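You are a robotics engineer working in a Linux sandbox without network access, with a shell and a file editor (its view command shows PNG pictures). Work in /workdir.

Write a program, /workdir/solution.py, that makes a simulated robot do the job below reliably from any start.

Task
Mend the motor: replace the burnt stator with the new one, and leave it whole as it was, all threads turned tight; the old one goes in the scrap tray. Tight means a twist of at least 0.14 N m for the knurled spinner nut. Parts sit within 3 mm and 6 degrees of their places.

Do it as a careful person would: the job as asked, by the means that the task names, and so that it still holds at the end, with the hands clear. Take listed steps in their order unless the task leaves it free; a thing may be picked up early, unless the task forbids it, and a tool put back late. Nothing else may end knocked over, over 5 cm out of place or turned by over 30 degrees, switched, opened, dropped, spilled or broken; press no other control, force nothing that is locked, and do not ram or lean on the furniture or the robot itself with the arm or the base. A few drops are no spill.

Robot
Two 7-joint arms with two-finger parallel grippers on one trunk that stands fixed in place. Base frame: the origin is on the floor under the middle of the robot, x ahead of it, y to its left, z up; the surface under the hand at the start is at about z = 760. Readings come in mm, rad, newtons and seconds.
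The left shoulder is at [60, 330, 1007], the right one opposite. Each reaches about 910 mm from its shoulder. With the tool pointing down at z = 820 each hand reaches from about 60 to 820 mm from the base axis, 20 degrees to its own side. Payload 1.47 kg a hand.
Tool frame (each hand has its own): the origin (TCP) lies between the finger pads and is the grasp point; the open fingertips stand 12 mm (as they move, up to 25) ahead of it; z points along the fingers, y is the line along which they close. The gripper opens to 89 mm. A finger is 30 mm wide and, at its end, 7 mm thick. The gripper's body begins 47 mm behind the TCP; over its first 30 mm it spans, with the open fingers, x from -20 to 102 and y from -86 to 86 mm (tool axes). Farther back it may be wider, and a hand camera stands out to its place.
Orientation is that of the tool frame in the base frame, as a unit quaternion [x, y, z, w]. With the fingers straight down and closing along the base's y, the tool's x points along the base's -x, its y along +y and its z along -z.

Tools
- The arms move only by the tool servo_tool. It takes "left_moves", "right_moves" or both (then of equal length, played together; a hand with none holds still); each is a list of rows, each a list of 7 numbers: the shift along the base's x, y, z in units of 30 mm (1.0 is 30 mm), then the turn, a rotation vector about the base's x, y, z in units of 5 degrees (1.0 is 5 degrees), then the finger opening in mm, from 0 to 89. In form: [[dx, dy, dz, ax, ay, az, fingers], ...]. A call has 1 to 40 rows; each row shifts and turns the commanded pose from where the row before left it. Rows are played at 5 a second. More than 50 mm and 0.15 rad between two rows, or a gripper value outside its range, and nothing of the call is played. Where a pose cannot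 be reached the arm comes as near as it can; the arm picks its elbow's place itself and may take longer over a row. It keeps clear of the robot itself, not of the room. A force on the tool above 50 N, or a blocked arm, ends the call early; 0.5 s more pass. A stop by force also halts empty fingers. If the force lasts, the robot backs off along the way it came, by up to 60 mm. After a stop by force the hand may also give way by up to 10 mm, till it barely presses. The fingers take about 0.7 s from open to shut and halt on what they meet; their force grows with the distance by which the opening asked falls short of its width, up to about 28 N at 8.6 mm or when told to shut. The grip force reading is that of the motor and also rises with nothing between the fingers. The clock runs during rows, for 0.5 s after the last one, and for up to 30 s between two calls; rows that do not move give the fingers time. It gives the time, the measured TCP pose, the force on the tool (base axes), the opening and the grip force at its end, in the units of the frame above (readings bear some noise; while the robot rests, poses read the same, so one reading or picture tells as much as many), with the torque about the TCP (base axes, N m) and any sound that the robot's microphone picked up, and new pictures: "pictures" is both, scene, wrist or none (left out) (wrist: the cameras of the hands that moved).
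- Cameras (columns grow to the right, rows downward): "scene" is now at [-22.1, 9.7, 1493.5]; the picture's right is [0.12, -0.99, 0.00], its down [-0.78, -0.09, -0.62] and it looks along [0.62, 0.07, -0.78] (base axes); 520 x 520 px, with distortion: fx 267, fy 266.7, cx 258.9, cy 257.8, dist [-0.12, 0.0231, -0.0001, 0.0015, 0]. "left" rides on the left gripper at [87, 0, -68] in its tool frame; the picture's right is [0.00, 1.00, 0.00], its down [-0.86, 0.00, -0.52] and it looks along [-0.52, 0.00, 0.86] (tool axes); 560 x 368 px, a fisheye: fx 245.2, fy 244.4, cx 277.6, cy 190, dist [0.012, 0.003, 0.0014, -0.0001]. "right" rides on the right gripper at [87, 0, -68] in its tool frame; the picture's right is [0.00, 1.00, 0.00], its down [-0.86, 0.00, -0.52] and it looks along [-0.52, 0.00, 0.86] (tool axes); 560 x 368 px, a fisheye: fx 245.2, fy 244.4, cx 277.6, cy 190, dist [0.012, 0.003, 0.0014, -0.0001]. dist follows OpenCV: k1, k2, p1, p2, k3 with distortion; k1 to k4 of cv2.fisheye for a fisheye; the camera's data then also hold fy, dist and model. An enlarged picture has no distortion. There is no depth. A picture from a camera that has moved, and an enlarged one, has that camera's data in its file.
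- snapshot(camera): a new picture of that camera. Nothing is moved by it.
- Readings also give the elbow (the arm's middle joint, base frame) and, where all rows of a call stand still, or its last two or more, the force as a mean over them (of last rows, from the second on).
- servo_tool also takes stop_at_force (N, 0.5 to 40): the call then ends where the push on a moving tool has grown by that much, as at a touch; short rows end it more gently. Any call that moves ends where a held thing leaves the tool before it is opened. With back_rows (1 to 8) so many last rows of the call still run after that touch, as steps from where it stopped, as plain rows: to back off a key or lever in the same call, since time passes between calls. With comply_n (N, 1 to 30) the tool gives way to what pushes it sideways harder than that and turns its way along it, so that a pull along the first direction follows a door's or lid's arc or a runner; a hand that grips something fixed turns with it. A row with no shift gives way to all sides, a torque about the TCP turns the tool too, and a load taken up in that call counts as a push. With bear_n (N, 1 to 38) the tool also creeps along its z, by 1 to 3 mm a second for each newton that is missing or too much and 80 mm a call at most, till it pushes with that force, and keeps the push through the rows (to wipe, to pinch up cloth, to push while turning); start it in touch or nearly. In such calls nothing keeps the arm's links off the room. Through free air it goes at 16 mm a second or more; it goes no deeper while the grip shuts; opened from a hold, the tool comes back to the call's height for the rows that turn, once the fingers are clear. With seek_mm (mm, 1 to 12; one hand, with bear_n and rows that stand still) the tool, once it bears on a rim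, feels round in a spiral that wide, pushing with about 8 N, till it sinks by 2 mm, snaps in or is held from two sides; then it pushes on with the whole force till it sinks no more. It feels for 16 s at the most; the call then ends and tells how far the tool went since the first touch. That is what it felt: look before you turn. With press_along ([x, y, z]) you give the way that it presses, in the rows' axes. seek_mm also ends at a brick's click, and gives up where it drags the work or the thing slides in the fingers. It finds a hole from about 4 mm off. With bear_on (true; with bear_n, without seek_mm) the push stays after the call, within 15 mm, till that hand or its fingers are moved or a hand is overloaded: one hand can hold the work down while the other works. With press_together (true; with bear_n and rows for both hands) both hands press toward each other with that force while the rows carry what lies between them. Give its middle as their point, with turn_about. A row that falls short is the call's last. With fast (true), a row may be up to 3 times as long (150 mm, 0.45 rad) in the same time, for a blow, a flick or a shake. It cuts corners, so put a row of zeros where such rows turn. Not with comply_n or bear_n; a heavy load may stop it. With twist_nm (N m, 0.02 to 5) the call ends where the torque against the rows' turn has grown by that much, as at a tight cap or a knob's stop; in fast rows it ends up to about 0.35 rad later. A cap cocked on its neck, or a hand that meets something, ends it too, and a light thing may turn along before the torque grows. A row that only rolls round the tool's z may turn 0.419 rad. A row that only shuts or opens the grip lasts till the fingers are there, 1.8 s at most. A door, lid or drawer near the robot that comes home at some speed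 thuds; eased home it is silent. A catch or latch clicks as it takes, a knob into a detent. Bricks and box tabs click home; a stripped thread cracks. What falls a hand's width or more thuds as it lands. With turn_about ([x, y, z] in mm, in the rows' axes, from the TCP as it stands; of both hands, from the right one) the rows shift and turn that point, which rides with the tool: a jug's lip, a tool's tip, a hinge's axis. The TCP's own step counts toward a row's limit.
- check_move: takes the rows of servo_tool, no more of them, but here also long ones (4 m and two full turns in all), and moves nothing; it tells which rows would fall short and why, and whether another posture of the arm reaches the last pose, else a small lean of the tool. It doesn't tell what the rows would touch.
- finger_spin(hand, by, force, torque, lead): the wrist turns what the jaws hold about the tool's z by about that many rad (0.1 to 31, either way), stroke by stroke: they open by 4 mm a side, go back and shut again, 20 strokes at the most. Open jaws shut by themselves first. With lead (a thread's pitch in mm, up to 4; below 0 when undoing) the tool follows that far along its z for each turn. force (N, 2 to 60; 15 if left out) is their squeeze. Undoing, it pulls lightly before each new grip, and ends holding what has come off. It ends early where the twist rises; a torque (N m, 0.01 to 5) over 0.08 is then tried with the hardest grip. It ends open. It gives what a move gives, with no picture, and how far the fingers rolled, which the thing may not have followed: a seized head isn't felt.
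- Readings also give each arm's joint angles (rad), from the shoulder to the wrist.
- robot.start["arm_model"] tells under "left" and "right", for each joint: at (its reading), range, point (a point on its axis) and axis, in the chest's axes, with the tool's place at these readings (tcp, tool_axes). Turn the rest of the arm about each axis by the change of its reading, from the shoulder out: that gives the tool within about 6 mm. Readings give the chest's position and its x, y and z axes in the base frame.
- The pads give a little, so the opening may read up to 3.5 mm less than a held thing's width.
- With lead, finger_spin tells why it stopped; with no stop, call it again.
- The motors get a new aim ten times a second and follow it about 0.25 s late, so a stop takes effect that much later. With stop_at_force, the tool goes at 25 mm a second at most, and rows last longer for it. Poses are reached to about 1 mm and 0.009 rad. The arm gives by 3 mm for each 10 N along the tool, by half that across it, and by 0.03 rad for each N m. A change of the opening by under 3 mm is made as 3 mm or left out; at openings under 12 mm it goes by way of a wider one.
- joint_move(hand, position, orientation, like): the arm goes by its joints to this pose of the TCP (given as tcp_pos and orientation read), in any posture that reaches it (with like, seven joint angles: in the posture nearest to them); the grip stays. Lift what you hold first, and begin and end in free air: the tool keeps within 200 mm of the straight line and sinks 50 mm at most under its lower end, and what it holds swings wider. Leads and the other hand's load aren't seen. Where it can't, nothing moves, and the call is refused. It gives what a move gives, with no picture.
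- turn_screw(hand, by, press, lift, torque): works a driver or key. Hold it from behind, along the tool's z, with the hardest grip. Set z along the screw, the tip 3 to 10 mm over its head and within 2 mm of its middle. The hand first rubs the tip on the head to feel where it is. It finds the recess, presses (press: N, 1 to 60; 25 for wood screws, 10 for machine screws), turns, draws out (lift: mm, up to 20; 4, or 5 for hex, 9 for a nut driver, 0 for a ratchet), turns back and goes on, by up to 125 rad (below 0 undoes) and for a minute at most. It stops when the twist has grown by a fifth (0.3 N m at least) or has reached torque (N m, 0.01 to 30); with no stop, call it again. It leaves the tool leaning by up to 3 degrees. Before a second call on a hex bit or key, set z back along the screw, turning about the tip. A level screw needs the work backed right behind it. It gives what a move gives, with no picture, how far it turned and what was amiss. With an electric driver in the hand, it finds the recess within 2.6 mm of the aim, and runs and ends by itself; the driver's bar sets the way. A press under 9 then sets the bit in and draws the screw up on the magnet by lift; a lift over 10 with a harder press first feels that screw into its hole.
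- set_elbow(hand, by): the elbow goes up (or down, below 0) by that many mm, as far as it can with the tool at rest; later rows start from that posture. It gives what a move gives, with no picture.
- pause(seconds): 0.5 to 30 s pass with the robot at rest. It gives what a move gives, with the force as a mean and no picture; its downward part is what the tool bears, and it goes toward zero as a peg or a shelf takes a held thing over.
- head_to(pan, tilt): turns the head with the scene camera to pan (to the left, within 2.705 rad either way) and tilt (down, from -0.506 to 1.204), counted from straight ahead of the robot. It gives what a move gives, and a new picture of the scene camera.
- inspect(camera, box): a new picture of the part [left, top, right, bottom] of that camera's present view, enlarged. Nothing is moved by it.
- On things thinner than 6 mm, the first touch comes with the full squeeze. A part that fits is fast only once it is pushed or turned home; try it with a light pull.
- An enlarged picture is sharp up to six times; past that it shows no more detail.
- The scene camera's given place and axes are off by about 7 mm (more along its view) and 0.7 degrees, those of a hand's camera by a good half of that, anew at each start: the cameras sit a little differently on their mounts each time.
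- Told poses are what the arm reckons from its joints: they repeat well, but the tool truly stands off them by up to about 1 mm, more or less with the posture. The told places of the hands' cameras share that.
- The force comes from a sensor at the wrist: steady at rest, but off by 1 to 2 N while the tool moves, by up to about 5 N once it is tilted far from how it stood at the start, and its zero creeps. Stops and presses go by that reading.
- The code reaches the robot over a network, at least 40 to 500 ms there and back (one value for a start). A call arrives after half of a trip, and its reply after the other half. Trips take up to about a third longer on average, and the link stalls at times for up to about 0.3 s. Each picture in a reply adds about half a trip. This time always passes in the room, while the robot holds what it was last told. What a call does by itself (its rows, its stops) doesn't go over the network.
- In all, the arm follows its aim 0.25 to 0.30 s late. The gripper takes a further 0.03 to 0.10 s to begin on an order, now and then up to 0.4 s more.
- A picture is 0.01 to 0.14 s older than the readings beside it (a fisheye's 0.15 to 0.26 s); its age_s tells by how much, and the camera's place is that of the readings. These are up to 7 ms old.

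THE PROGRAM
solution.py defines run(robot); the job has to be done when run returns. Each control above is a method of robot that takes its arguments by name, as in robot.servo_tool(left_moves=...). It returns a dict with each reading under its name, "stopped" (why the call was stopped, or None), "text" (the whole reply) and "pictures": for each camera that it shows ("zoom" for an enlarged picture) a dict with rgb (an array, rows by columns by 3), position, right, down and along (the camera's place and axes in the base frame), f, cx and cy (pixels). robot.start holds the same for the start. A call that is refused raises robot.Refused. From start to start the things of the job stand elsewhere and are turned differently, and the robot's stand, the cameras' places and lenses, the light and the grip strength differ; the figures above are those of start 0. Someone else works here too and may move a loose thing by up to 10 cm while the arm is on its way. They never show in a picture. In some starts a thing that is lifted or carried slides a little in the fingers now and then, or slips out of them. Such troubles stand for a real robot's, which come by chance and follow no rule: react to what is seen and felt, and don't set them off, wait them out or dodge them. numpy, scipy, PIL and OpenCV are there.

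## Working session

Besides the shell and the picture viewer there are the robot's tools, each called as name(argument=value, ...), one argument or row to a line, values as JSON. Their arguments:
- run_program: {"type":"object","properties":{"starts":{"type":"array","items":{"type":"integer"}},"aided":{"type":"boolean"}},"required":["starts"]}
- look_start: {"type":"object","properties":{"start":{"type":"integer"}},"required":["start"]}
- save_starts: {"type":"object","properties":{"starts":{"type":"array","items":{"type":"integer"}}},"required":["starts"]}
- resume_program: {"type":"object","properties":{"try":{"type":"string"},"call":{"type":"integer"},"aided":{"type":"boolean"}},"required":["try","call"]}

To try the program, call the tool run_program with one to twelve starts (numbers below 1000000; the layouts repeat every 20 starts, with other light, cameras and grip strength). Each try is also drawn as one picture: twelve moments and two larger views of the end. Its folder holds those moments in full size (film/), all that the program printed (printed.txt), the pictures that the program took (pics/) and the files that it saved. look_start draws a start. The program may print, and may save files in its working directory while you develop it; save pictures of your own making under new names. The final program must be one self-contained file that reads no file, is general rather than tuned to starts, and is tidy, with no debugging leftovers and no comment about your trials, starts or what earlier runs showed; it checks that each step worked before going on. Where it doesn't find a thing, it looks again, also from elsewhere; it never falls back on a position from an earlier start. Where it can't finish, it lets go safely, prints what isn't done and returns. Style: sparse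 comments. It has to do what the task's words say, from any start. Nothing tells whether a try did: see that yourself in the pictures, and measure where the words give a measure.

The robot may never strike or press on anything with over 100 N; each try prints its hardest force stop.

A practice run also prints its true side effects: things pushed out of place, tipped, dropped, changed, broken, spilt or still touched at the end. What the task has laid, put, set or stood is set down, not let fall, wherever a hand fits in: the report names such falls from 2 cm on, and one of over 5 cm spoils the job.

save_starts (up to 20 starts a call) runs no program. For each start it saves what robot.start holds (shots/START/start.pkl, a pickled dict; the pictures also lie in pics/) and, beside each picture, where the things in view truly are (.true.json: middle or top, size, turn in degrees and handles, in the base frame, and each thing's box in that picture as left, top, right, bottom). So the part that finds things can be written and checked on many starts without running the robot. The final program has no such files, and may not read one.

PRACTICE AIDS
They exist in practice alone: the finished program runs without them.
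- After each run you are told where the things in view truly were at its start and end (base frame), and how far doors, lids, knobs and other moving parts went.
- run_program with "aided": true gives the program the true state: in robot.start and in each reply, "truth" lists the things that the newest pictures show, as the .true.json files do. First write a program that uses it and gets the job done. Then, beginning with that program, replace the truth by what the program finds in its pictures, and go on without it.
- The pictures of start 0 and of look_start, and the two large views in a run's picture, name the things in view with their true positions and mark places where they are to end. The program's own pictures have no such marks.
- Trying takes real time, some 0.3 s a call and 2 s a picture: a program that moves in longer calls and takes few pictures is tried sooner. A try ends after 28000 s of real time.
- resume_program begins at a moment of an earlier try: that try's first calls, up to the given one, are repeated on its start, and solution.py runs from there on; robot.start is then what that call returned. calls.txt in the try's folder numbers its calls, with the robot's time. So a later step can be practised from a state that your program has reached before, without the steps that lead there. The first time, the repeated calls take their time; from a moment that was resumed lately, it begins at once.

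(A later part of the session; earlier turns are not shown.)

View /workdir/runs/022_start126/film.png

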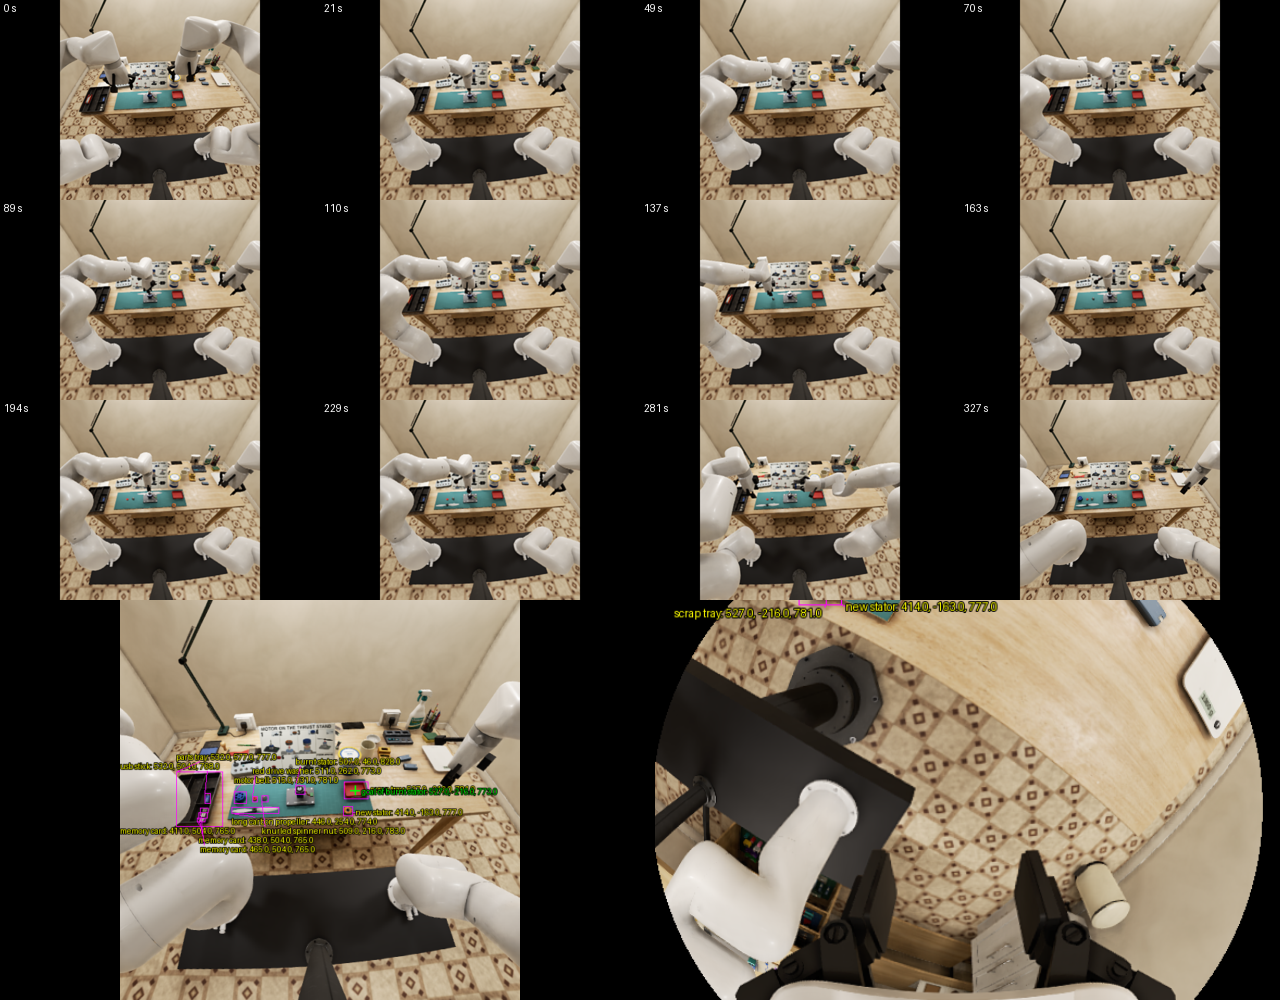

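```bash
cd /workdir && ls && wc -l src/*.py && cat src/a_head.py src/e_arm.py
```

```text
base.py
cal0.py
cl.txt
dbg.py
dbg_v19.py
dev.py
drop.py
e.py
geo.py
lg.sh
log.txt
mkresume.py
mont.py
pics
runs
shots
solution.py
src
src_v19
start0
sub.py
tmp
  100 src/a_head.py
   87 src/b_view.py
  109 src/c_shape.py
  113 src/d_parts.py
  199 src/e_arm.py
  322 src/f_bench.py
  369 src/g_job.py
 1299 total
"""Replaces the burnt stator of the motor on the thrust stand. Lengths in mm, angles in degrees."""
from collections import Counter

import cv2
import numpy as np
from scipy.optimize import least_squares
from scipy.spatial import cKDTree
from scipy.spatial.transform import Rotation as Rot

UP = np.array([0.0, 0.0, 1.0])

# The kit. Heights count from the top of the board, sizes are half lengths along and across the stand's x.
BOARD, PLATE, TRAY = (100, 330), (48, 65), (50, 42)
TABLE, TRAY_FLOOR, PLATE_TOP, SCREW_TOP, TRAY_RIM, SHAFT_TIP, NUT_TOP = -9, 4, 14, 15.5, 24, 104, 122
BLADE = 108
TRAVEL = 158


class Trouble(Exception):
    """The job cannot go on."""


class Setback(Exception):
    """A step did not work and is to be begun again."""


class Frame:
    """A level rectangle, given by its middle, its yaw and its half lengths."""

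    def __init__(self, middle, yaw, half):
        self.middle, self.yaw, self.half = np.array(middle, float), yaw, np.array(half)

    def carry(self, points):
        return turn(self.yaw).apply(points) + self.middle

    def place(self, x, y):
        return self.carry([x, y, 0])

    def local(self, points):
        return turn(-self.yaw).apply(points - self.middle)

    def covers(self, points, margin=0.0):
        return (abs(self.local(points)[..., :2]) < self.half + margin).all(-1)


def unit(v):
    return v / (np.linalg.norm(v, axis=-1, keepdims=True) + 1e-12)


def wrap(angle, period=360.0):
    return (angle + period / 2) % period - period / 2


def turn(yaw):
    return Rot.from_euler('z', yaw, degrees=True)


def heading(v):
    return np.degrees(np.arctan2(v[1], v[0]))


def slant(axis):
    return np.degrees(np.arccos(np.clip(axis[2], -1, 1)))


def upright(axis):
    """The least turn that takes the vertical to `axis`."""
    return Rot.from_rotvec(unit(np.cross(UP, axis) + [1e-9, 0, 0]) * slant(axis), degrees=True)


def at(xy, z):
    return np.array([xy[0], xy[1], z], float)


def apart(a, b):
    return np.linalg.norm(np.asarray(a)[..., :2] - np.asarray(b)[..., :2], axis=-1)


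def ramp(value, start, end):
    return np.clip((value - start) / (end - start), 0, 1)


def circle(radius, z, count):
    a = np.arange(count) * 2 * np.pi / count
    return np.stack([radius * np.cos(a), radius * np.sin(a), np.full(count, float(z))], -1)


def lattice(half, step):
    """Level grid of points about the origin, as (rows, columns, 3)."""
    x, y = (np.arange(-int(h / step), int(h / step) + 1) * float(step) for h in np.broadcast_to(half, 2))
    return np.stack(np.meshgrid(x, y, [0.0], indexing='ij'), -1)[:, :, 0]


def peaks(points, scores, gap, count):
    """Indices of the best scores that lie at least `gap` apart."""
    scores, found = np.array(scores, float), []
    while len(found) < count and scores.max() > -np.inf:
        found.append(scores.argmax())
        scores[np.linalg.norm(points - points[found[-1]], axis=-1) < gap] = -np.inf
    return found


# ---------------------------------------------------------------- arms

WIND = 162


def pointing_down(yaw):
    """Tool pointing down with its camera toward heading `yaw` + 180."""
    return turn(yaw) * Rot.from_quat([0, 1, 0, 0])


def tip_reach(opening):
    """How far the fingertips stand ahead of the TCP."""
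    return np.sqrt(55.0 ** 2 - (opening / 2 - 9.0) ** 2) - 30.04


def hand_blocks(opening):
    """The hand as blocks (x from, x to, |y| from, |y| to, foremost z) in the tool frame."""
    half, tip = opening / 2, tip_reach(opening)
    return np.array([(-15, 15, half - 4, half + 8, tip + 1), (-15, 15, half, half + 15, tip - 13),
                     (-20, 20, half, half + 30, -4), (-31, 31, -99, half + 50, -38),
                     (0, 110, -99, 22, -42), (-57, 0, -99, 22, -70)])


def room(points, tcp, rot, opening):
    """How far, sideways, the hand stays from these points on its way down to that pose."""
    blocks = hand_blocks(opening)
    x, y, z = rot.inv().apply(points - tcp).T[:, :, None]
    dx = np.maximum(blocks[:, 0] - x, x - blocks[:, 1])
    dy = np.maximum(blocks[:, 2] - abs(y), abs(y) - blocks[:, 3])
    return np.where(z < blocks[:, 4], np.maximum(dx, dy), 99).min()


class Arm:
    """One arm with its commanded pose (p, R), its camera and what it holds."""

    def __init__(self, robot, side):
        self.robot, self.side, self.now = robot, side, robot.start
        self.sign = 1 if side == 'left' else -1
        self.shoulder = np.array([60.0, 330.0 * self.sign, 1007.0])
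        self.p, self.R, self.opening = self.pos, self.rot, min(self.width, 89.0)
        self.mount, self.calibrated, self.rested, self.parked = np.zeros(6), False, True, False
        self.held, self.offset, self.held_axis, self.twist, self.facing = None, np.zeros(3), -UP, 0.0, 0.0
        camera = View(robot.start['pictures'][side])
        self.lens = camera.pic
        self.eye, self.axes = self.rot.inv().apply(camera.eye - self.pos), self.rot.inv() * camera.told

    def read(self, name):
        return np.array(self.now[f'{self.side}_{name}'], float)

    pos = property(lambda self: self.read('tcp_pos'))
    rot = property(lambda self: Rot.from_quat(self.read('orientation')))
    force = property(lambda self: self.read('ft_force'))
    torque = property(lambda self: self.read('moment')[2])
    width = property(lambda self: float(self.read('width')))
    wrist = property(lambda self: np.degrees(self.read('joint angles')[6]) * self.sign)
    yaw = property(lambda self: heading(self.R.apply([-1, 0, 0])))

    def play(self, rows, **options):
        """Rows are (shift in mm, turn in degrees, opening). Returns why they were stopped, if they were."""
        rows = np.array(rows, float)
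        for batch in np.split(rows, range(40, len(rows), 40)):
            moves = batch / [30, 30, 30, 5, 5, 5, 1]
            self.now = self.robot.servo_tool(**{self.side + '_moves': moves.tolist()}, **options)
            self.opening, self.rested, self.parked = batch[-1, 6], False, False
            stopped = self.now['stopped']
            if stopped:
                self.p, self.R = self.pos, self.rot
                if self.held and 'asked' not in stopped:
                    self.rest()
            else:
                self.p = self.p + batch[:, :3].sum(0)
                for row in batch:
                    self.R = Rot.from_rotvec(row[3:6], degrees=True) * self.R
                if np.linalg.norm(self.force) < 2 and np.linalg.norm(self.p - self.pos) > 2:
                    self.p = self.pos
            if self.held and self.width < 2 * self.held.radius - 6:
                part = self.drop()
                part.placed = False
                raise Setback(f'the {part.name} slipped out of the fingers')
            if stopped:
                return stopped
        return None

    def drop(self):
        """Notes where the held part leaves the hand."""
        part, self.held = self.held, None
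        part.middle, part.axis, part.yaw = self.pos + self.rot.apply(self.offset), UP, self.yaw + self.twist
        part.placed = True
        return part

    def leg(self, shift=(0, 0, 0), spin=(0, 0, 0), opening=None, step=45.0):
        shift, spin = np.array(shift, float), np.array(spin, float)
        n = int(max(1, np.ceil(np.linalg.norm(shift) / step), np.ceil(np.linalg.norm(spin) / 8.4)))
        return [[*shift / n, *spin / n, self.opening if opening is None else opening]] * n

    def roll(self, angle, opening=None):
        """Rows that turn the tool about its own axis, anticlockwise as seen from behind it."""
        n = int(max(1, np.ceil(abs(angle) / 23.5)))
        return [[0, 0, 0, *self.R.apply([0, 0, -angle / n]), self.opening if opening is None else opening]] * n

    def orbit(self, angle, rise):
        """Rows that turn the held part about its own upright axis."""
        n = int(np.ceil(abs(angle) / 8.4))
        path = -turn(np.linspace(0, angle, n + 1)[:, None]).apply(self.R.apply(self.offset))
        return [[x, y, rise / n, 0, 0, angle / n, self.opening] for x, y, _ in np.diff(path, axis=0)]

    def spin_to(self, rot):
        return (rot * self.R.inv()).as_rotvec(degrees=True)

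    def go(self, point, rot=None, opening=None, step=45.0, **options):
        return self.play(self.leg(point - self.p, self.spin_to(self.R if rot is None else rot), opening, step), **options)

    def reach(self, point, rot):
        """To a pose in free air, in whatever posture suits it."""
        self.now = self.robot.joint_move(hand=self.side, position=point.tolist(), orientation=rot.as_quat().tolist())
        self.p, self.R = self.pos, self.rot
        self.go(point, rot)

    def grip(self, opening):
        self.play(self.leg(opening=opening))

    def rest(self):
        self.now, self.rested = self.robot.pause(seconds=0.5), True

    def span(self, z):
        """How far from its shoulder the hand can be at that height while it points down."""
        return np.sqrt(649.0 ** 2 - (z + 247 - self.shoulder[2]) ** 2) + 61

    def spare(self, points, z):
        return self.span(z) - apart(points, self.shoulder)

    def nearest(self, point):
        share = min(1.0, self.span(point[2]) / apart(point, self.shoulder))
        return at(self.shoulder + (point - self.shoulder) * share, point[2])

    def swing(self, point):
        return wrap(heading(point - self.shoulder) - heading(self.p - self.shoulder))

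    def wrist_at(self, point, yaw):
        return wrap(self.wrist + yaw - self.yaw - self.swing(point))

    def travel(self, point, yaw, safe, opening=None, wary=False):
        """To a point, pointing down: by way of the safe height, and rolling the way that the wrist allows.
        A wary hand feels its way down from there."""
        level = pointing_down(self.yaw)
        spin = self.wrist_at(point, yaw) - self.wrist + self.swing(point)
        if apart(point, self.p) > 12 or abs(spin) > 12:
            if self.p[2] < safe - 3 or slant(self.R.apply(-UP)) > 1:
                self.go(self.nearest(at(self.p, max(safe, self.p[2]))), level)
            rolled = spin - self.swing(point) if abs(spin) > 40 else 0.0
            rows = self.roll(rolled) if rolled else []
            over = self.nearest(at(point, max(safe, point[2])))
            rows += self.leg(over - self.p, UP * (spin - rolled), opening, 36.0 if self.held else 45.0)
            if over[2] > point[2] and not wary:
                rows += self.leg(opening=opening) + self.leg(point - over, opening=opening)
            self.play(rows)
        elif not wary:
            self.go(point, pointing_down(yaw), opening)
        for _ in range(3):
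            askew = np.degrees((pointing_down(yaw) * self.rot.inv()).magnitude())
            if np.linalg.norm(self.pos - point) < 3 and askew < 1.5:
                return
            self.p, self.R = self.pos, self.rot
            self.go(point, pointing_down(yaw), opening, step=5, stop_at_force=8)
        raise Setback(f'the {self.side} hand did not get to its place')

    def lower(self, target, rot, beyond=0.0, near=1.0, force=3.5):
        """Feels its way down along the tool. Returns how far short of `target` it came to rest."""
        down = rot.apply(UP)
        gap = (target - self.p) @ down
        for _ in range(4):
            slow = target - down * min(6.0, gap)
            rows = self.leg(slow - self.p, self.spin_to(rot), step=5) + self.leg(target + down * beyond - slow, step=2)
            stopped = self.play(rows, stop_at_force=force)
            before, gap = gap, (target - self.pos) @ down
            if not stopped or gap < near or before - gap < 1:
                break
        return gap

    def wiggle(self, radius):
        """Presses lightly and circles, so that a held part finds its way onto the shaft."""
        path = np.vstack([np.zeros(3), circle(radius, -1.8, 8), [radius, 0, -1.8], [0, 0, -1.8]])
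        twists = np.diff([0, 0, 3, 0, -3, 0, 3, 0, -3, 0, 0])
        self.play([[*shift, 0, 0, twist, self.opening] for shift, twist in zip(np.diff(path, axis=0), twists)])

    def look(self, point, radius):
        """An enlarged picture of what lies within `radius` of a point."""
        if not self.rested:
            self.rest()
        right, down, along = (self.rot * self.axes).as_matrix().T
        place = dict(position=self.pos + self.rot.apply(self.eye), right=right, down=down, along=along)
        whole = View({**self.lens, **place}, self.mount)
        size = np.array(whole.rgb.shape[1::-1]) - 1
        half = np.clip(radius * whole.scale(point), 45, 140)
        middle = np.clip(whole.project(point), half, size - half)
        box = [int(round(v)) for v in (*(middle - half), *(middle + half))]
        return View(self.robot.inspect(camera=self.side, box=box)['pictures']['zoom'], self.mount)
```

```bash
cd /workdir && cat src/g_job.py
```

```text
# ---------------------------------------------------------------- the job

class Job(Bench):
    scrapped, threaded = False, True

    def take(self, part, arm):
        """Gets a part into this arm's hand, right side up, by way of the other hand if need be."""
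        for hand in (self.left, self.right):
            if hand.held not in (None, part):
                self.put(hand, self.free_spot(hand.held, hand.p, (hand,)))
        while arm.held is not part or part.upturned:
            hand = next((hand for hand in (self.left, self.right) if hand.held is part), None)
            if hand and part.upturned:
                self.turn_over(hand)
            elif hand:
                self.put(hand, self.free_spot(part, self.board.place(-60, -130), (self.left, self.right)))
            elif hand := self.locate(part, arm):
                self.grasp(hand, part)
            elif self.propeller.mounted:
                self.uncover(part)
            else:
                raise Trouble(f'the {part.name} was not found')

    def uncover(self, part):
        for other in (self.washer, self.propeller, part):
            if other.mounted or other is part:
                self.set_aside(other)
        raise Setback(f'the propeller had to come off for the {part.name} to be picked up')

    def grasp(self, arm, part):
        rot = upright(part.axis) * pointing_down(WORK_YAW if part.mounted else arm.facing)
        tcp, others = part.grip_point(part.middle, part.axis), self.obstacles(part)
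        if part is self.propeller and part.mounted:
            rot = pointing_down(WORK_YAW + wrap(part.yaw - WORK_YAW, 180))
        elif part is self.propeller and room(others, tcp, rot, part.opening) < 1:
            return self.make_room(arm, part, tcp, rot)
        elif not part.mounted:
            shifted = tcp + np.outer([0, -4, 4, -8, 8], rot.apply([1, 0, 0]))
            tcp = max(shifted, key=lambda point: min(room(others, point, rot, part.opening), 1))
        above = tcp + part.axis * (part.height - part.hold + 12)
        if not arm.go(above, rot, step=5, stop_at_force=8) and arm.lower(tcp, rot, near=3) < 0.4 * part.height:
            arm.grip(0)
        if abs(arm.width - 2 * part.radius) > 2.5:
            arm.grip(part.opening)
            arm.go(above, rot, step=15)
            part.placed = False
            raise Setback(f'the {part.name} was missed')
        self.hold(arm, part)
        if part.mounted:
            self.draw_off(part)
        else:
            arm.go(arm.p + 20 * UP, step=10)

    def make_room(self, arm, part, tcp, rot):
        """Frees the sides of the propeller's hub: takes a loose part away, or draws the hub along by its top."""
        for other in self.parts:
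            if other is not part and other.placed and room(other.top(), tcp, rot, part.opening) < 1:
                self.set_aside(other)
                raise Setback(f'the {other.name} was in the way')
        others, top = self.obstacles(part), part.middle + (part.height / 2 + tip_reach(0)) * UP
        shifts = np.outer(np.arange(-40, 41, 5), turn(part.yaw).apply([0, 1, 0]))
        shift = max(shifts, key=lambda d: min(room(others, tcp + d, rot, part.opening), 8) - 0.02 * np.linalg.norm(d))
        rot = pointing_down(arm.facing)
        arm.go(top + 12 * UP, rot, 0, step=5, stop_at_force=8)
        if arm.lower(top, rot, beyond=4, near=3) < 4:
            arm.play(arm.leg(-2 * UP) + arm.leg(shift, step=4))
        arm.go(arm.p + 35 * UP, step=12)
        part.middle = part.middle + shift / 2
        raise Setback('there was no room beside the propeller')

    def turn_over(self, giver):
        """Passes the held part to the other hand, which meets it head on and so gets it the other way up."""
        part, taker = giver.held, self.right if giver is self.left else self.left
        self.park(taker)
        middle, across = np.array([420.0, 0.0, self.level + 270]), np.array([0.0, giver.sign, 0.0])
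        rots = [Rot.from_euler('x', -90 * hand.sign, degrees=True) * pointing_down(yaw)
                for hand, yaw in ((giver, 90 * giver.sign), (taker, 0))]
        tcp = part.grip_point(middle, -across)
        giver.reach(middle - rots[0].apply(giver.offset), rots[0])
        taker.reach(tcp - 60 * across, rots[1])
        taker.grip(part.opening)
        if taker.lower(tcp, rots[1], near=3) < 6:
            taker.grip(0)
        if abs(taker.width - 2 * part.radius) < 2.5:
            giver.drop()
            part.middle, part.axis, part.upturned = middle, -across, False
            self.hold(taker, part)
        free, side = (giver, across) if taker.held else (taker, -across)
        free.grip(part.opening)
        free.go(free.p + 70 * side, step=15)
        for hand in (free, taker if taker.held else giver):
            hand.reach(np.array([380.0, 260.0 * hand.sign, middle[2]]), pointing_down(270 if hand is self.left else 90))
        self.park(free)
        if giver.held:
            raise Setback(f'the {part.name} could not be passed on')

    def hold(self, arm, part):
        arm.held, arm.twist, part.placed = part, part.yaw - arm.yaw, False
        arm.offset = arm.rot.inv().apply(part.middle - arm.pos) * [1, 0, 1]
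        arm.held_axis = arm.rot.inv().apply(part.axis)

    def draw_off(self, part):
        arm, part.mounted, part.fitted = self.left, False, False
        clear = self.level + SHAFT_TIP + 12 + part.height / 2 + arm.offset[2]
        for _ in range(6):
            if not arm.go(at(arm.p, clear), step=5, stop_at_force=6):
                return
            arm.play(arm.leg(0.15 * arm.force * [1, 1, 0]))
        self.let_go(part.opening)
        raise Setback(f'the {part.name} is stuck on the shaft')

    def let_go(self, opening):
        """Leaves what the left hand holds on the shaft and rises."""
        arm = self.left
        if arm.held:
            part = arm.drop()
            part.placed, part.mounted = False, True
        arm.play(arm.leg(opening=opening) * 2 + arm.leg(UP * (self.level + TRAVEL - arm.p[2]), opening=opening, step=20))

    def put(self, arm, spot, margin=12):
        """Sets the held part down with its foot at `spot`."""
        part, middle = arm.held, spot + arm.held.height / 2 * UP
        yaws = self.board.yaw + np.array([90, 270]) - arm.twist if part is self.propeller else None
        yaw, _ = self.best_yaw(arm, part, middle, UP, 2 * part.radius + margin, yaws)
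        tcp = middle - pointing_down(yaw).apply(arm.offset)
        self.move(arm, tcp + 34 * UP, yaw)
        if arm.lower(tcp, pointing_down(yaw), beyond=12, near=2) > 9:
            self.blocked.append(circle(30, 25, 12) + spot)
            arm.go(tcp + 40 * UP)
            raise Setback(f'something lies where the {part.name} was to go')
        arm.drop().middle[2] = middle[2]
        arm.play(arm.leg(opening=2 * part.radius + margin) * 2 + arm.leg(36 * UP, opening=2 * part.radius + margin, step=18))

    def set_aside(self, part):
        wishes = {self.nut: (5, 160), self.washer: (5, 215), self.propeller: (-60, 210)}
        self.take(part, self.left)
        self.put(self.left, self.free_spot(part, self.board.place(*wishes.get(part, (10, 285))), (self.left,)))

    def scrap(self, part):
        if not (self.left.held or self.right.held):
            view = self.find_tray(self.left)
            if self.new.middle is None:
                self.new.middle = next(iter(self.spot(self.new, view, self.board.place(0, -130))), None)
                self.new.placed = self.new.middle is not None
        arm = self.arm_for(self.tray.middle, self.left)
        self.take(part, arm)
        self.find_tray(arm)
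        spot = arm.nearest(self.tray.middle + TRAVEL * UP)
        if apart(spot, self.tray.middle) > 8:
            raise Setback('the scrap tray has been moved')
        self.put(arm, at(spot, self.level + TRAY_FLOOR), margin=8)
        self.find_tray(arm)
        arm.go(arm.p - 60 * UP)
        if not (self.examine(arm, part) and self.tray.covers(part.middle, -15)):
            raise Setback('the burnt stator is not in the tray')
        self.scrapped = True

    def present(self, part):
        """Brings a part over the shaft and sees how it sits in the fingers. Returns the orientation that rights it."""
        arm = self.left
        for regrips in range(3):
            self.take(part, arm)
            yaw = WORK_YAW + (wrap(part.home_yaw - arm.twist - WORK_YAW, part.period) if part.period else 0)
            self.over_stand(yaw)
            if self.regard(arm) or regrips == 2:
                break
            self.set_aside(part)
        return upright(pointing_down(yaw).apply(arm.held_axis)).inv() * pointing_down(yaw)

    def regard(self, arm):
        """Measures the held part. False if it has slid so far that it had better be gripped anew."""
        part = arm.held
        middle, axis = arm.pos + arm.rot.apply(arm.offset), arm.rot.apply(arm.held_axis)
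        view = arm.look(middle, part.radius + 18)
        shifts = arm.rot.apply([(x, 0, z) for x in np.arange(-12, 12.1, 0.6) for z in (-5, 0, 5)])
        quality, found, leaning = search(view, part, [(middle, axis)], shifts, 1.0, slack=4, lean=5, reaches=WIDE)[0]
        if quality < 0.3:
            return False
        steady = abs(found[2] - middle[2]) < 3 and slant(leaning) < 3.5
        if steady:
            found, leaning = view.along_ray(found, middle[2]), UP
        arm.offset, arm.held_axis = arm.rot.inv().apply(found - arm.pos), arm.rot.inv().apply(leaning)
        return steady and abs(arm.offset[0]) < 2.5

    def thread(self, part, rot, foot, near):
        """Feeds the held part down the shaft till its foot is at that height. Returns what is left of the way."""
        arm = self.left
        target = self.shaft(foot + part.height / 2) - rot.apply(arm.offset)
        arm.go(target + (SHAFT_TIP + 7 - foot) * UP, rot, step=20)
        last, tries = np.inf, 0
        for _ in range(12):
            arm.lower(target, rot, beyond=1.5, near=99, force=4)
            gap = arm.pos[2] - target[2]
            tries, last = (tries + 1 if last - gap < 1 else 0), gap
            if gap < near or tries == 5:
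                break
            arm.go(at(target, arm.p[2]), rot)
            arm.wiggle(0.9 + 0.55 * tries)
            if arm.pos[2] - target[2] < gap - 1:
                target[:2] += 0.12 * arm.force[:2]
        return gap

    def mount(self, part):
        arm = self.left
        self.new.home_yaw = self.burnt.home_yaw
        gap = self.thread(part, self.present(part), part.seat, 0.9)
        if part.seat + gap > SHAFT_TIP - 6:
            arm.go(arm.p + 15 * UP, step=8)
            self.set_aside(part)
            raise Setback(f'the {part.name} did not go onto the shaft')
        self.let_go(part.opening)
        lift = self.on_shaft(part)
        if lift is None or lift > 1.5:
            raise Setback(f'the {part.name} is not on its seat')
        if part.period and abs(wrap(part.yaw - part.home_yaw, part.period)) > 3:
            raise Setback(f'the {part.name} is turned')
        part.fitted = True

    def regrip_nut(self, wrist, foot):
        """Opens, winds the wrist to that angle and grips the nut again. Returns the resting force and torque."""
        arm, opening = self.left, 36
        tcp = self.shaft(foot + self.nut.hold + tip_reach(24))
        if arm.opening < opening:
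            arm.grip(opening)
        rows = arm.leg(at(tcp, arm.p[2]) - arm.p, arm.spin_to(pointing_down(arm.yaw)))
        arm.play(rows + [[0, 0, 0, 0, 0, row[5], opening] for row in arm.roll(wrist - arm.wrist)])
        arm.go(tcp, step=5, stop_at_force=6)
        resting = arm.force[2], arm.torque
        arm.grip(0)
        if abs(arm.width - 23.5) > 2.5:
            arm.grip(opening)
            raise Setback('the spinner nut was missed')
        return resting

    def stroke(self, wrist, rise, **options):
        """Turns the gripped nut till the wrist is at that angle. The hand is drawn round the shaft, which shows its place."""
        arm, rows = self.left, self.left.leg(rise * UP)
        places = [arm.pos]
        for _ in range(2):
            if arm.play(rows + arm.roll(120 * np.sign(wrist)), **options):
                return False
            rows, places = [], places + [arm.pos]
        self.stand.middle[:2] = np.mean(places, 0)[:2]
        return not arm.play(arm.roll(wrist - arm.wrist), **options)

    def lifts_free(self, resting):
        """Whether the gripped nut follows a light pull."""
        arm, start = self.left, self.left.pos[2]
        for _ in range(12):
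            if arm.force[2] < resting - 3 or arm.pos[2] > start + 5:
                break
            arm.play(arm.leg(1.2 * UP))
        return arm.force[2] >= resting - 3

    def unscrew(self, nut):
        arm, foot = self.left, nut.seat
        self.over_stand(WORK_YAW, 36)
        for count in range(16):
            resting, _ = self.regrip_nut(-WIND, foot)
            self.stroke(WIND, 2 if count else -1)
            foot = min(foot + 0.88, SHAFT_TIP - 4)
            if count and self.lifts_free(resting):
                nut.middle, nut.mounted = arm.pos - (tip_reach(24) + nut.hold - nut.height / 2) * UP, False
                self.hold(arm, nut)
                self.threaded = False
                arm.go(arm.p + 8 * UP, step=4)
                return
        raise Trouble('the spinner nut does not come off')

    def start_thread(self, nut):
        """Sets the nut on the shaft and gives it a first turn, which a light pull must show to have caught."""
        arm = self.left
        rot = self.present(nut)
        arm.play(arm.roll(WIND - arm.wrist))
        rot = turn(arm.yaw - heading(rot.apply([-1, 0, 0]))) * rot
        resting = arm.force[2]
        for _ in range(2):
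            if self.thread(nut, rot, SHAFT_TIP - 4, 1.8) > 3:
                break
            arm.play(arm.leg(-1.6 * UP))
            arm.play(arm.orbit(-WIND - arm.wrist, -0.5), twist_nm=0.12)
            if not self.lifts_free(resting):
                arm.drop().placed, nut.mounted = False, True
                return
            arm.go(arm.p + 6 * UP, step=3)
            arm.play(arm.roll(WIND - arm.wrist))
        arm.go(arm.p + 12 * UP, step=4, stop_at_force=6)
        self.set_aside(nut)
        raise Setback('the spinner nut did not catch its thread')

    def tighten(self, resting):
        """Turns on in small steps. Returns the highest torque felt."""
        arm, most = self.left, 0.0
        for step in range(12):
            if most > 0.25 or arm.wrist < -168 or (step > 3 and most < 0.07):
                break
            arm.play(arm.roll(-3))
            most = max(most, arm.torque - resting)
        return most

    def screw_on(self, nut):
        arm = self.left
        if nut.mounted:
            self.over_stand(WORK_YAW, 36)
        else:
            self.start_thread(nut)
        foot, most = SHAFT_TIP - 5, 0.0
        for _ in range(14):
            _, resting = self.regrip_nut(WIND, foot)
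            foot = max(foot - 0.85, nut.seat)
            if not self.stroke(-WIND, -1.4, twist_nm=0.12):
                most = self.tighten(resting)
                if most > 0.19:
                    break
        self.let_go(36)
        if most <= 0.19:
            raise Trouble('the spinner nut did not come tight')
        if abs(self.feel_nut() - self.level - NUT_TOP) > 1.5:
            raise Trouble('the spinner nut is tight but not home')
        nut.fitted = True

    def steps(self):
        """What is still to be done, in its order, as (name, method, arguments)."""
        steps = [] if self.board else [('find the stand', self.find_stand)]
        if not self.scrapped:
            steps += [('undo the spinner nut', self.unscrew, self.nut)] * self.threaded
            steps += [(f'take off the {part.name}', self.set_aside, part) for part in self.parts[:4] if not part.placed]
            steps += [('scrap the burnt stator', self.scrap, self.burnt)]
        stack = self.new, self.bell, self.propeller, self.washer
        steps += [(f'fit the {part.name}', self.mount, part) for part in stack if not part.fitted]
        return steps + [('screw the spinner nut tight', self.screw_on, self.nut)] * (not self.nut.fitted)

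    def work(self):
        setbacks = Counter()
        while steps := self.steps():
            name, method, *arguments = steps[0]
            try:
                method(*arguments)
            except Setback as setback:
                print('Again:', setback)
                setbacks[name] += 1
                if setbacks[name] == 10:
                    raise Trouble('too many setbacks')

    def stand_back(self):
        for arm in (self.left, self.right):
            try:
                if arm.held:
                    self.put(arm, self.free_spot(arm.held, arm.p, (arm,)))
            except (Setback, Trouble, self.robot.Refused):
                print(f'The {arm.side} hand could not set its part down')
            try:
                if not arm.held and arm.opening < 30:
                    arm.grip(40)
                self.park(arm)
            except (Setback, self.robot.Refused):
                print(f'The {arm.side} hand could not stand back')


def run(robot):
    job = Job(robot)
    try:
        job.work()
        print('The motor is mended')
    except (Trouble, robot.Refused) as trouble:
        print(f'Stopped: {trouble}. Not done: {", ".join(step[0] for step in job.steps())}')
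    job.stand_back()
```

```bash
cd /workdir && cat src/f_bench.py
```

```text
# ---------------------------------------------------------------- knowing the bench

WORK_YAW = 270


class Bench:
    """Finds the stand, the tray and the parts, and keeps track of them."""

    def __init__(self, robot):
        self.robot, self.left, self.right = robot, Arm(robot, 'left'), Arm(robot, 'right')
        self.parts = self.nut, self.washer, self.propeller, self.bell, self.burnt, self.new = make_parts()
        self.level, self.stand, self.board, self.tray, self.blocked = 760.0 - TABLE, None, None, None, []

    def shaft(self, height):
        return self.stand.middle + height * UP

    def move(self, arm, point, yaw, opening=None, wary=False):
        arm.travel(point, yaw, self.level + TRAVEL, opening, wary)

    def park(self, arm):
        if not arm.parked:
            point = np.array([330.0, 450.0 * arm.sign, self.level + 310])
            self.move(arm, point, arm.yaw + arm.swing(point) + np.clip(arm.wrist, -130, 130) - arm.wrist)
            arm.parked = True

    def use(self, arm):
        """Clears the other arm away and makes sure that this arm's camera is calibrated."""
        self.park(self.right if arm is self.left else self.left)
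        if not arm.calibrated and not self.view_screws(arm, ((90, 225), (130, 165), (180, 200), (110, 190)), 2):
            raise Trouble(f'the {arm.side} camera could not be calibrated')
        return arm

    def arm_for(self, point, wish):
        z = self.level + TRAVEL
        return wish if wish.spare(point, z) > 0 else max(self.left, self.right, key=lambda arm: arm.spare(point, z))

    def sightings_of_motor(self):
        for camera in ('left', 'scene', 'right'):
            yield from blue_on_board(View(self.robot.start['pictures'][camera]), self.level)[:1]
        self.park(self.left)
        for pan in (0.15, 0.6, -0.4):
            yield from blue_on_board(View(self.robot.head_to(pan=pan, tilt=0.85)['pictures']['scene']), self.level)

    def find_stand(self):
        """Finds the stand, and with its screws and a touch of the nut calibrates the left camera."""
        arm = self.left
        self.park(self.right)
        for place in self.sightings_of_motor():
            self.stand, arm.mount = Frame(place, 0.0, PLATE), np.zeros(6)
            shots = self.view_screws(arm, ((90, 230), (90, 170), (WORK_YAW, TRAVEL), (WORK_YAW, 215), (225, 200)), 3)
            if shots:
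                break
        else:
            raise Trouble('the thrust stand was not found')
        self.level = self.stand.middle[2] = self.feel_nut() - NUT_TOP
        self.adjust(arm, shots)
        self.board = Frame(self.stand.middle, self.stand.yaw, BOARD)
        for part in self.parts[:5]:
            part.mounted, part.middle = True, self.shaft(part.seat + part.height / 2)
        self.propeller.read_yaw(shots[-1][0])

    def view_screws(self, arm, poses, needed):
        shots = []
        for k, (yaw, height) in enumerate(poses):
            self.move(arm, arm.nearest(self.shaft(height)), yaw, 80)
            view = arm.look(self.shaft(SCREW_TOP), 90 if shots else 110)
            screws = [(corner, view.project(point)) for corner, point in find_screws(view, self.stand, 35)]
            if len(screws) >= 3 and self.adjust(arm, shots + [(view, screws)]):
                shots.append((view, screws))
            if len(shots) == needed:
                arm.calibrated = True
                return shots
            if k == 1 and not shots and arm is self.left:
                break
        return None

    def adjust(self, arm, shots):
        """Fits the camera's mount, and for the left arm also the stand's place, to the screws that were seen."""
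        start = np.array([0, 0, 0, 0, 0, 0, *self.stand.middle[:2], self.stand.yaw])
        spread = np.array([5, 5, 5, 0.006, 0.006, 0.006] + [100 if arm is self.left else 0.05] * 3)

        def misses(x):
            screws, rows = turn(x[8]).apply(SCREWS) + at(x[6:8], self.level), []
            for view, seen in shots:
                view.place(x[:6])
                rows += [(view.project(screws[k]) - uv) / view.scale(screws[k]) for k, uv in seen]
            return np.append(rows, 0.15 * (x - start) / spread)

        x = least_squares(misses, start, loss='soft_l1', f_scale=0.3, x_scale=np.minimum(spread, 5)).x
        if abs(misses(x)[:-9]).max() > 0.8:
            return False
        arm.mount = x[:6]
        if arm is self.left:
            self.stand = Frame(at(x[6:8], self.level), x[8], PLATE)
        return True

    def feel_nut(self):
        """The height of the nut's top, felt with shut fingers."""
        arm, top = self.left, self.shaft(NUT_TOP + tip_reach(0))
        self.move(arm, top + 16 * UP, WORK_YAW)
        arm.grip(0)
        resting = arm.force[2]
        for _ in range(4):
            if not arm.go(top - 12 * UP, step=2, stop_at_force=3):
                break
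            arm.play(arm.leg(-1.5 * UP))
            if arm.force[2] > resting + 1.5:
                height = arm.pos[2] - tip_reach(0)
                arm.go(top + 16 * UP, pointing_down(WORK_YAW))
                return height
        raise Setback('the top of the spinner nut was not felt')

    def see_stand(self, reach, needed):
        """Whether enough screws of the stand are seen within `reach` of their places. Follows it if it has shifted."""
        screws = find_screws(self.left.look(self.shaft(SCREW_TOP), 75 + reach), self.stand, reach)
        if len(screws) < needed:
            return False
        found = least_squares(lambda x: np.ravel([(turn(x[2]).apply(SCREWS[k]) - point)[:2] + x[:2] for k, point in screws]),
                              [*self.stand.middle[:2], self.stand.yaw])
        if abs(found.fun).max() > 1.5:
            return False
        if apart(found.x, self.stand.middle) > 3:
            self.stand = Frame(at(found.x, self.level), found.x[2], PLATE)
            for part in self.parts:
                if part.mounted:
                    part.middle = at(found.x, part.middle[2])
        return True

    def over_stand(self, yaw, opening=None):
        """Brings the left hand over the shaft, and makes sure that the stand is still there."""
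        arm = self.use(self.left)
        self.move(arm, self.shaft(TRAVEL), yaw, opening)
        if not self.see_stand(5, 2):
            for side in (WORK_YAW, 90, 180):
                self.move(arm, arm.nearest(self.shaft(230)), side)
                if self.see_stand(110, 3):
                    break
            else:
                raise Setback('the thrust stand is not to be seen')
        if np.linalg.norm(arm.p - self.shaft(TRAVEL)) > 3:
            self.move(arm, self.shaft(TRAVEL), yaw)

    def floor(self, point):
        """The height of what a thing at that point would rest on."""
        for frame, height in ((self.tray, TRAY_FLOOR), (self.stand, PLATE_TOP), (self.board, 0)):
            if frame and frame.covers(point):
                return height
        return TABLE

    def obstacles(self, but):
        """Points on the tops of the things that stand on the board."""
        stand = np.vstack([lattice(PLATE, 8).reshape(-1, 3) + PLATE_TOP * UP, circle(25, 52, 16),
                           circle(10, 25, 8) + [0, -50, 0], circle(4, SHAFT_TIP + 2, 8)])
        points = [self.stand.carry(stand)] + self.blocked
        if self.tray:
            tray = lattice(1, 1 / 8).reshape(-1, 3)
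            tray[:, 2] = np.where(abs(tray).max(1) > 0.9, TRAY_RIM + 2, TRAY_FLOOR)
            points.append(self.tray.carry(tray * [*TRAY, 1]))
        return np.vstack(points + [part.top() for part in self.parts if part is not but and (part.placed or part.mounted)])

    def best_yaw(self, arm, part, middle, axis, opening, yaws=None):
        """The way to face a part that leaves the hand most room and keeps it off what stands behind the board.
        Also tells whether that room is ample."""
        tcp, points, choices = part.grip_point(middle, axis), self.obstacles(part), []
        outline = [(x, b[3] * side, 0) for b in hand_blocks(opening) for x in b[:2] for side in (1, -1)]
        for yaw in np.arange(0, 360, 10.0) if yaws is None else yaws:
            rot = upright(axis) * pointing_down(yaw)
            free = room(points, tcp, rot, opening)
            overhang = self.board.local(tcp + rot.apply(outline))[:, 0].max() - BOARD[0] - 12
            strain = abs(arm.wrist_at(tcp, yaw)) - 145
            score = (min(free, 10) - 0.15 * max(overhang, 0) - 2 * max(strain, 0)
                     - 0.012 * abs(wrap(yaw - WORK_YAW)) - 0.003 * abs(wrap(yaw - arm.yaw)))
            choices.append((score, yaw, free > 5 and overhang < 5 and self.board.covers(middle)))
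        return max(choices)[1:]

    def free_spot(self, part, wish, arms):
        """A clear place on the board, near `wish`, that these arms reach."""
        half = np.array(BOARD) - abs(part.footprint(90)).max(0)[:2] - 6
        spots = self.board.carry(lattice(half, 5).reshape(-1, 3))
        for arm in arms:
            spots = spots[arm.spare(spots, self.level + TRAVEL + 20) > 0]
        if not len(spots):
            raise Trouble(f'there is no place for the {part.name}')
        covered = spots[:, None] + part.footprint(self.board.yaw + 90)
        free = cKDTree(self.obstacles(part)[:, :2]).query(covered[..., :2])[0].min(1)
        behind = np.maximum(self.board.local(spots)[:, 0] - 20, 0)
        return spots[np.argmax(np.minimum(free, 28) - 0.06 * apart(spots, wish) - 0.2 * behind)]

    def viewpoints(self, first, arms):
        """Pictures from above: of the given place, then of the whole board, from two sides each."""
        along = sorted((self.board.place(0, y) for y in (-250, -85, 85, 250)), key=lambda p: apart(p, first))
        for place, yaw in [(first, 270), (first, 90)] + [(p, yaw) for yaw in (270, 90) for p in along]:
            arm = self.arm_for(place, arms[0]) if len(arms) > 1 else arms[0]
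            x, y, _ = self.board.local(place)
            point = arm.nearest(self.board.place(min(x, 25), y) + (TRAVEL + 15) * UP)
            if abs(arm.wrist_at(point, yaw)) > 150:
                yaw += 40 if yaw == 90 else -40
            self.move(self.use(arm), point, yaw, None if arm.held else 89)
            yield at(place, self.level), arm.look(at(place, self.level), 150)

    def find_tray(self, arm):
        for place, view in self.viewpoints(self.tray.middle if self.tray else self.board.place(0, -190), (arm,)):
            found = find_tray(view, place)
            if found:
                self.tray = found
                return view
        raise Trouble('the scrap tray was not found')

    def spot(self, part, view, place):
        """Where a part seems to be in a picture from far above, the likeliest place first."""
        tiles = self.board.carry(lattice((150, 350), 50)[1:].reshape(-1, 3) - [25, 0, 0])
        tiles = tiles[view.sees(view.project(tiles), -30) & (apart(tiles, place) < 220)]
        taken, found = [p.middle for p in self.parts if p is not part and (p.placed or p.mounted)], []
        for some, weight in ((tiles[self.board.covers(tiles)], 1.0), (tiles[~self.board.covers(tiles)], 0.4)):
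            poses = [(tile + (self.floor(tile) + part.height / 2) * UP, UP) for tile in some]
            fits = search(view, part, poses, lattice(26, 1.6).reshape(-1, 3), 1.6, 6, slack=(3, 3, 1), reaches=(2.5, 1.5))
            found += [(quality * weight, *middle) for quality, middle, _ in fits if all(apart(middle, p) > 12 for p in taken)]
        return [np.array(middle) for quality, *middle in sorted(found, reverse=True) if quality > 0.15]

    def candidates(self, part, wish):
        if part.placed:
            yield part.middle
        first, tried = self.board.place(0, -130) if part.middle is None else part.middle, []
        for place, view in self.viewpoints(first, (wish, self.left, self.right)):
            for middle in self.spot(part, view, place)[:3]:
                if sum(apart(middle, other) < 15 for other in tried) < 2:
                    tried.append(middle)
                    part.axis = UP
                    yield middle
                    break

    def sunk(self, part, middle, axis):
        """Whether a part in that pose would reach into what it rests on."""
        lowest = middle[2] - part.height / 2 * abs(axis[2]) - part.radius * apart(axis, UP)
        return lowest < self.level + min(self.floor(middle + d) for d in circle(part.radius, 0, 4)) - 5

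    def examine(self, arm, part):
        """Measures a loose part from close above. False if it is not there."""
        view = arm.look(part.middle, 62 if part is self.propeller else part.radius + 24)
        shifts = lattice(18, 1.2).reshape(-1, 3)
        quality, middle, axis = search(view, part, [(part.middle, part.axis)], shifts, 1.2, 5, slack=3, lean=4)[0]
        if quality < 0.55 or slant(axis) > 3:
            leans = [unit(UP + d) for d in np.vstack([circle(0.2, 0, 6), circle(0.42, 0, 10)])]
            poses = [(part.middle + z * UP, lean) for lean in leans for z in (-5, 4)]
            fits = search(view, part, poses, lattice(18, 1.5).reshape(-1, 3), 1.5, 6, slack=4, lean=8, reaches=WIDE)
            needed = quality + (0.12 if slant(axis) < 4 else 0.03)
            quality, middle, axis = next((f for f in fits if f[0] > needed and not self.sunk(part, *f[1:])), (quality, middle, axis))
        if quality < 0.4:
            return False
        floors = {self.floor(middle + d) for d in circle(0.5 * part.radius, 0, 4)}
        z = min((self.level + f + part.height / 2 for f in floors), key=lambda z: abs(z - middle[2]))
        if slant(axis) < 6 and abs(z - middle[2]) < 5:
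            middle, axis, _ = fit(view, part.shape, view.along_ray(middle, z), UP, (3, 3, 0.01))
        part.middle, part.axis, part.placed = middle, axis, True
        part.read_yaw(view)
        if part is self.bell:
            rim = middle + upright(axis).apply(circle(22.8, part.height / 2, 36))
            part.upturned = view.colour('blue', rim).mean() < 0.3
        return True

    def on_shaft(self, part):
        """Looks at the motor and notes where the shaft is. Returns how far above its seat the part sits, or None."""
        arm, seated = self.left, part.seat + part.height / 2
        heights = np.arange(0, SHAFT_TIP - part.seat + 1, 0.8)[:, None] * UP
        self.over_stand(WORK_YAW, part.opening)
        for aside in (0, 35):
            if aside:
                self.move(arm, self.shaft(TRAVEL) + [0, aside, 0], WORK_YAW)
            view = arm.look(self.shaft(max(seated + 8, 78)), 62 if part is self.propeller else 40)
            if part is not self.nut:
                poses = [(self.shaft(SHAFT_TIP - SHAFT.height / 2), UP)]
                quality, tip, _ = search(view, SHAFT, poses, lattice(4, 0.5).reshape(-1, 3), 0.5, 5, slack=(2, 2, 0.01))[0]
                if quality > 0.42:
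                    self.stand.middle[:2] = tip[:2]
            quality, part.middle, _ = search(view, part, [(self.shaft(seated), UP)], heights, 1.0, slack=(0.8, 0.8, 2))[0]
            part.mounted = quality > 0.35 and apart(part.middle, self.stand.middle) < 2.5
            if part.mounted:
                lift = part.middle[2] - self.level - seated
                part.read_yaw(view)
                part.middle, part.axis, part.placed = self.shaft(seated + (lift if lift > 1.5 else 0)), UP, False
                if part.home_yaw is None and part is not self.new:
                    part.home_yaw = part.yaw
                return lift
        return None

    def face(self, part, wish):
        """Brings a hand over a loose part, turned as it will grip it. Returns that arm, or None if the part is not there."""
        arm, seen = None, False
        for _ in range(5):
            last, arm = arm, self.arm_for(part.middle, wish)
            yaws = part.yaw + np.array([0, 180]) if part is self.propeller and part.placed else None
            yaw, roomy = self.best_yaw(arm, part, part.middle, part.axis, part.opening, yaws)
            height = part.middle[2] + tip_reach(part.opening) + (48 if part.placed else 70)
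            hover = arm.nearest(at(part.middle, height if roomy or seen else self.level + TRAVEL))
            if arm is last and abs(wrap(yaw - arm.facing)) < 11 and np.linalg.norm(arm.p - hover) < 30 and apart(arm.p, hover) < 10:
                arm.facing = yaw
                return arm
            self.move(self.use(arm), hover, yaw, part.opening, not roomy)
            arm.facing, seen = yaw, self.examine(arm, part)
            if not seen:
                break
        part.placed = False
        return None

    def locate(self, part, wish):
        """Finds a part, on the shaft or loose. Returns the arm that stands over it, or None if no hand gets there."""
        last = part.middle
        if part.mounted or (not part.placed and last is not None and apart(last, self.stand.middle) < 70):
            if self.on_shaft(part) is not None:
                return self.left
            part.middle = last
        for part.middle in self.candidates(part, wish):
            if self.propeller.mounted and apart(self.propeller.top(), part.middle).min() < 42:
                part.placed = True
                return None
            arm = self.face(part, wish)
            if arm:
                return arm
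        part.middle = last
        return None
```

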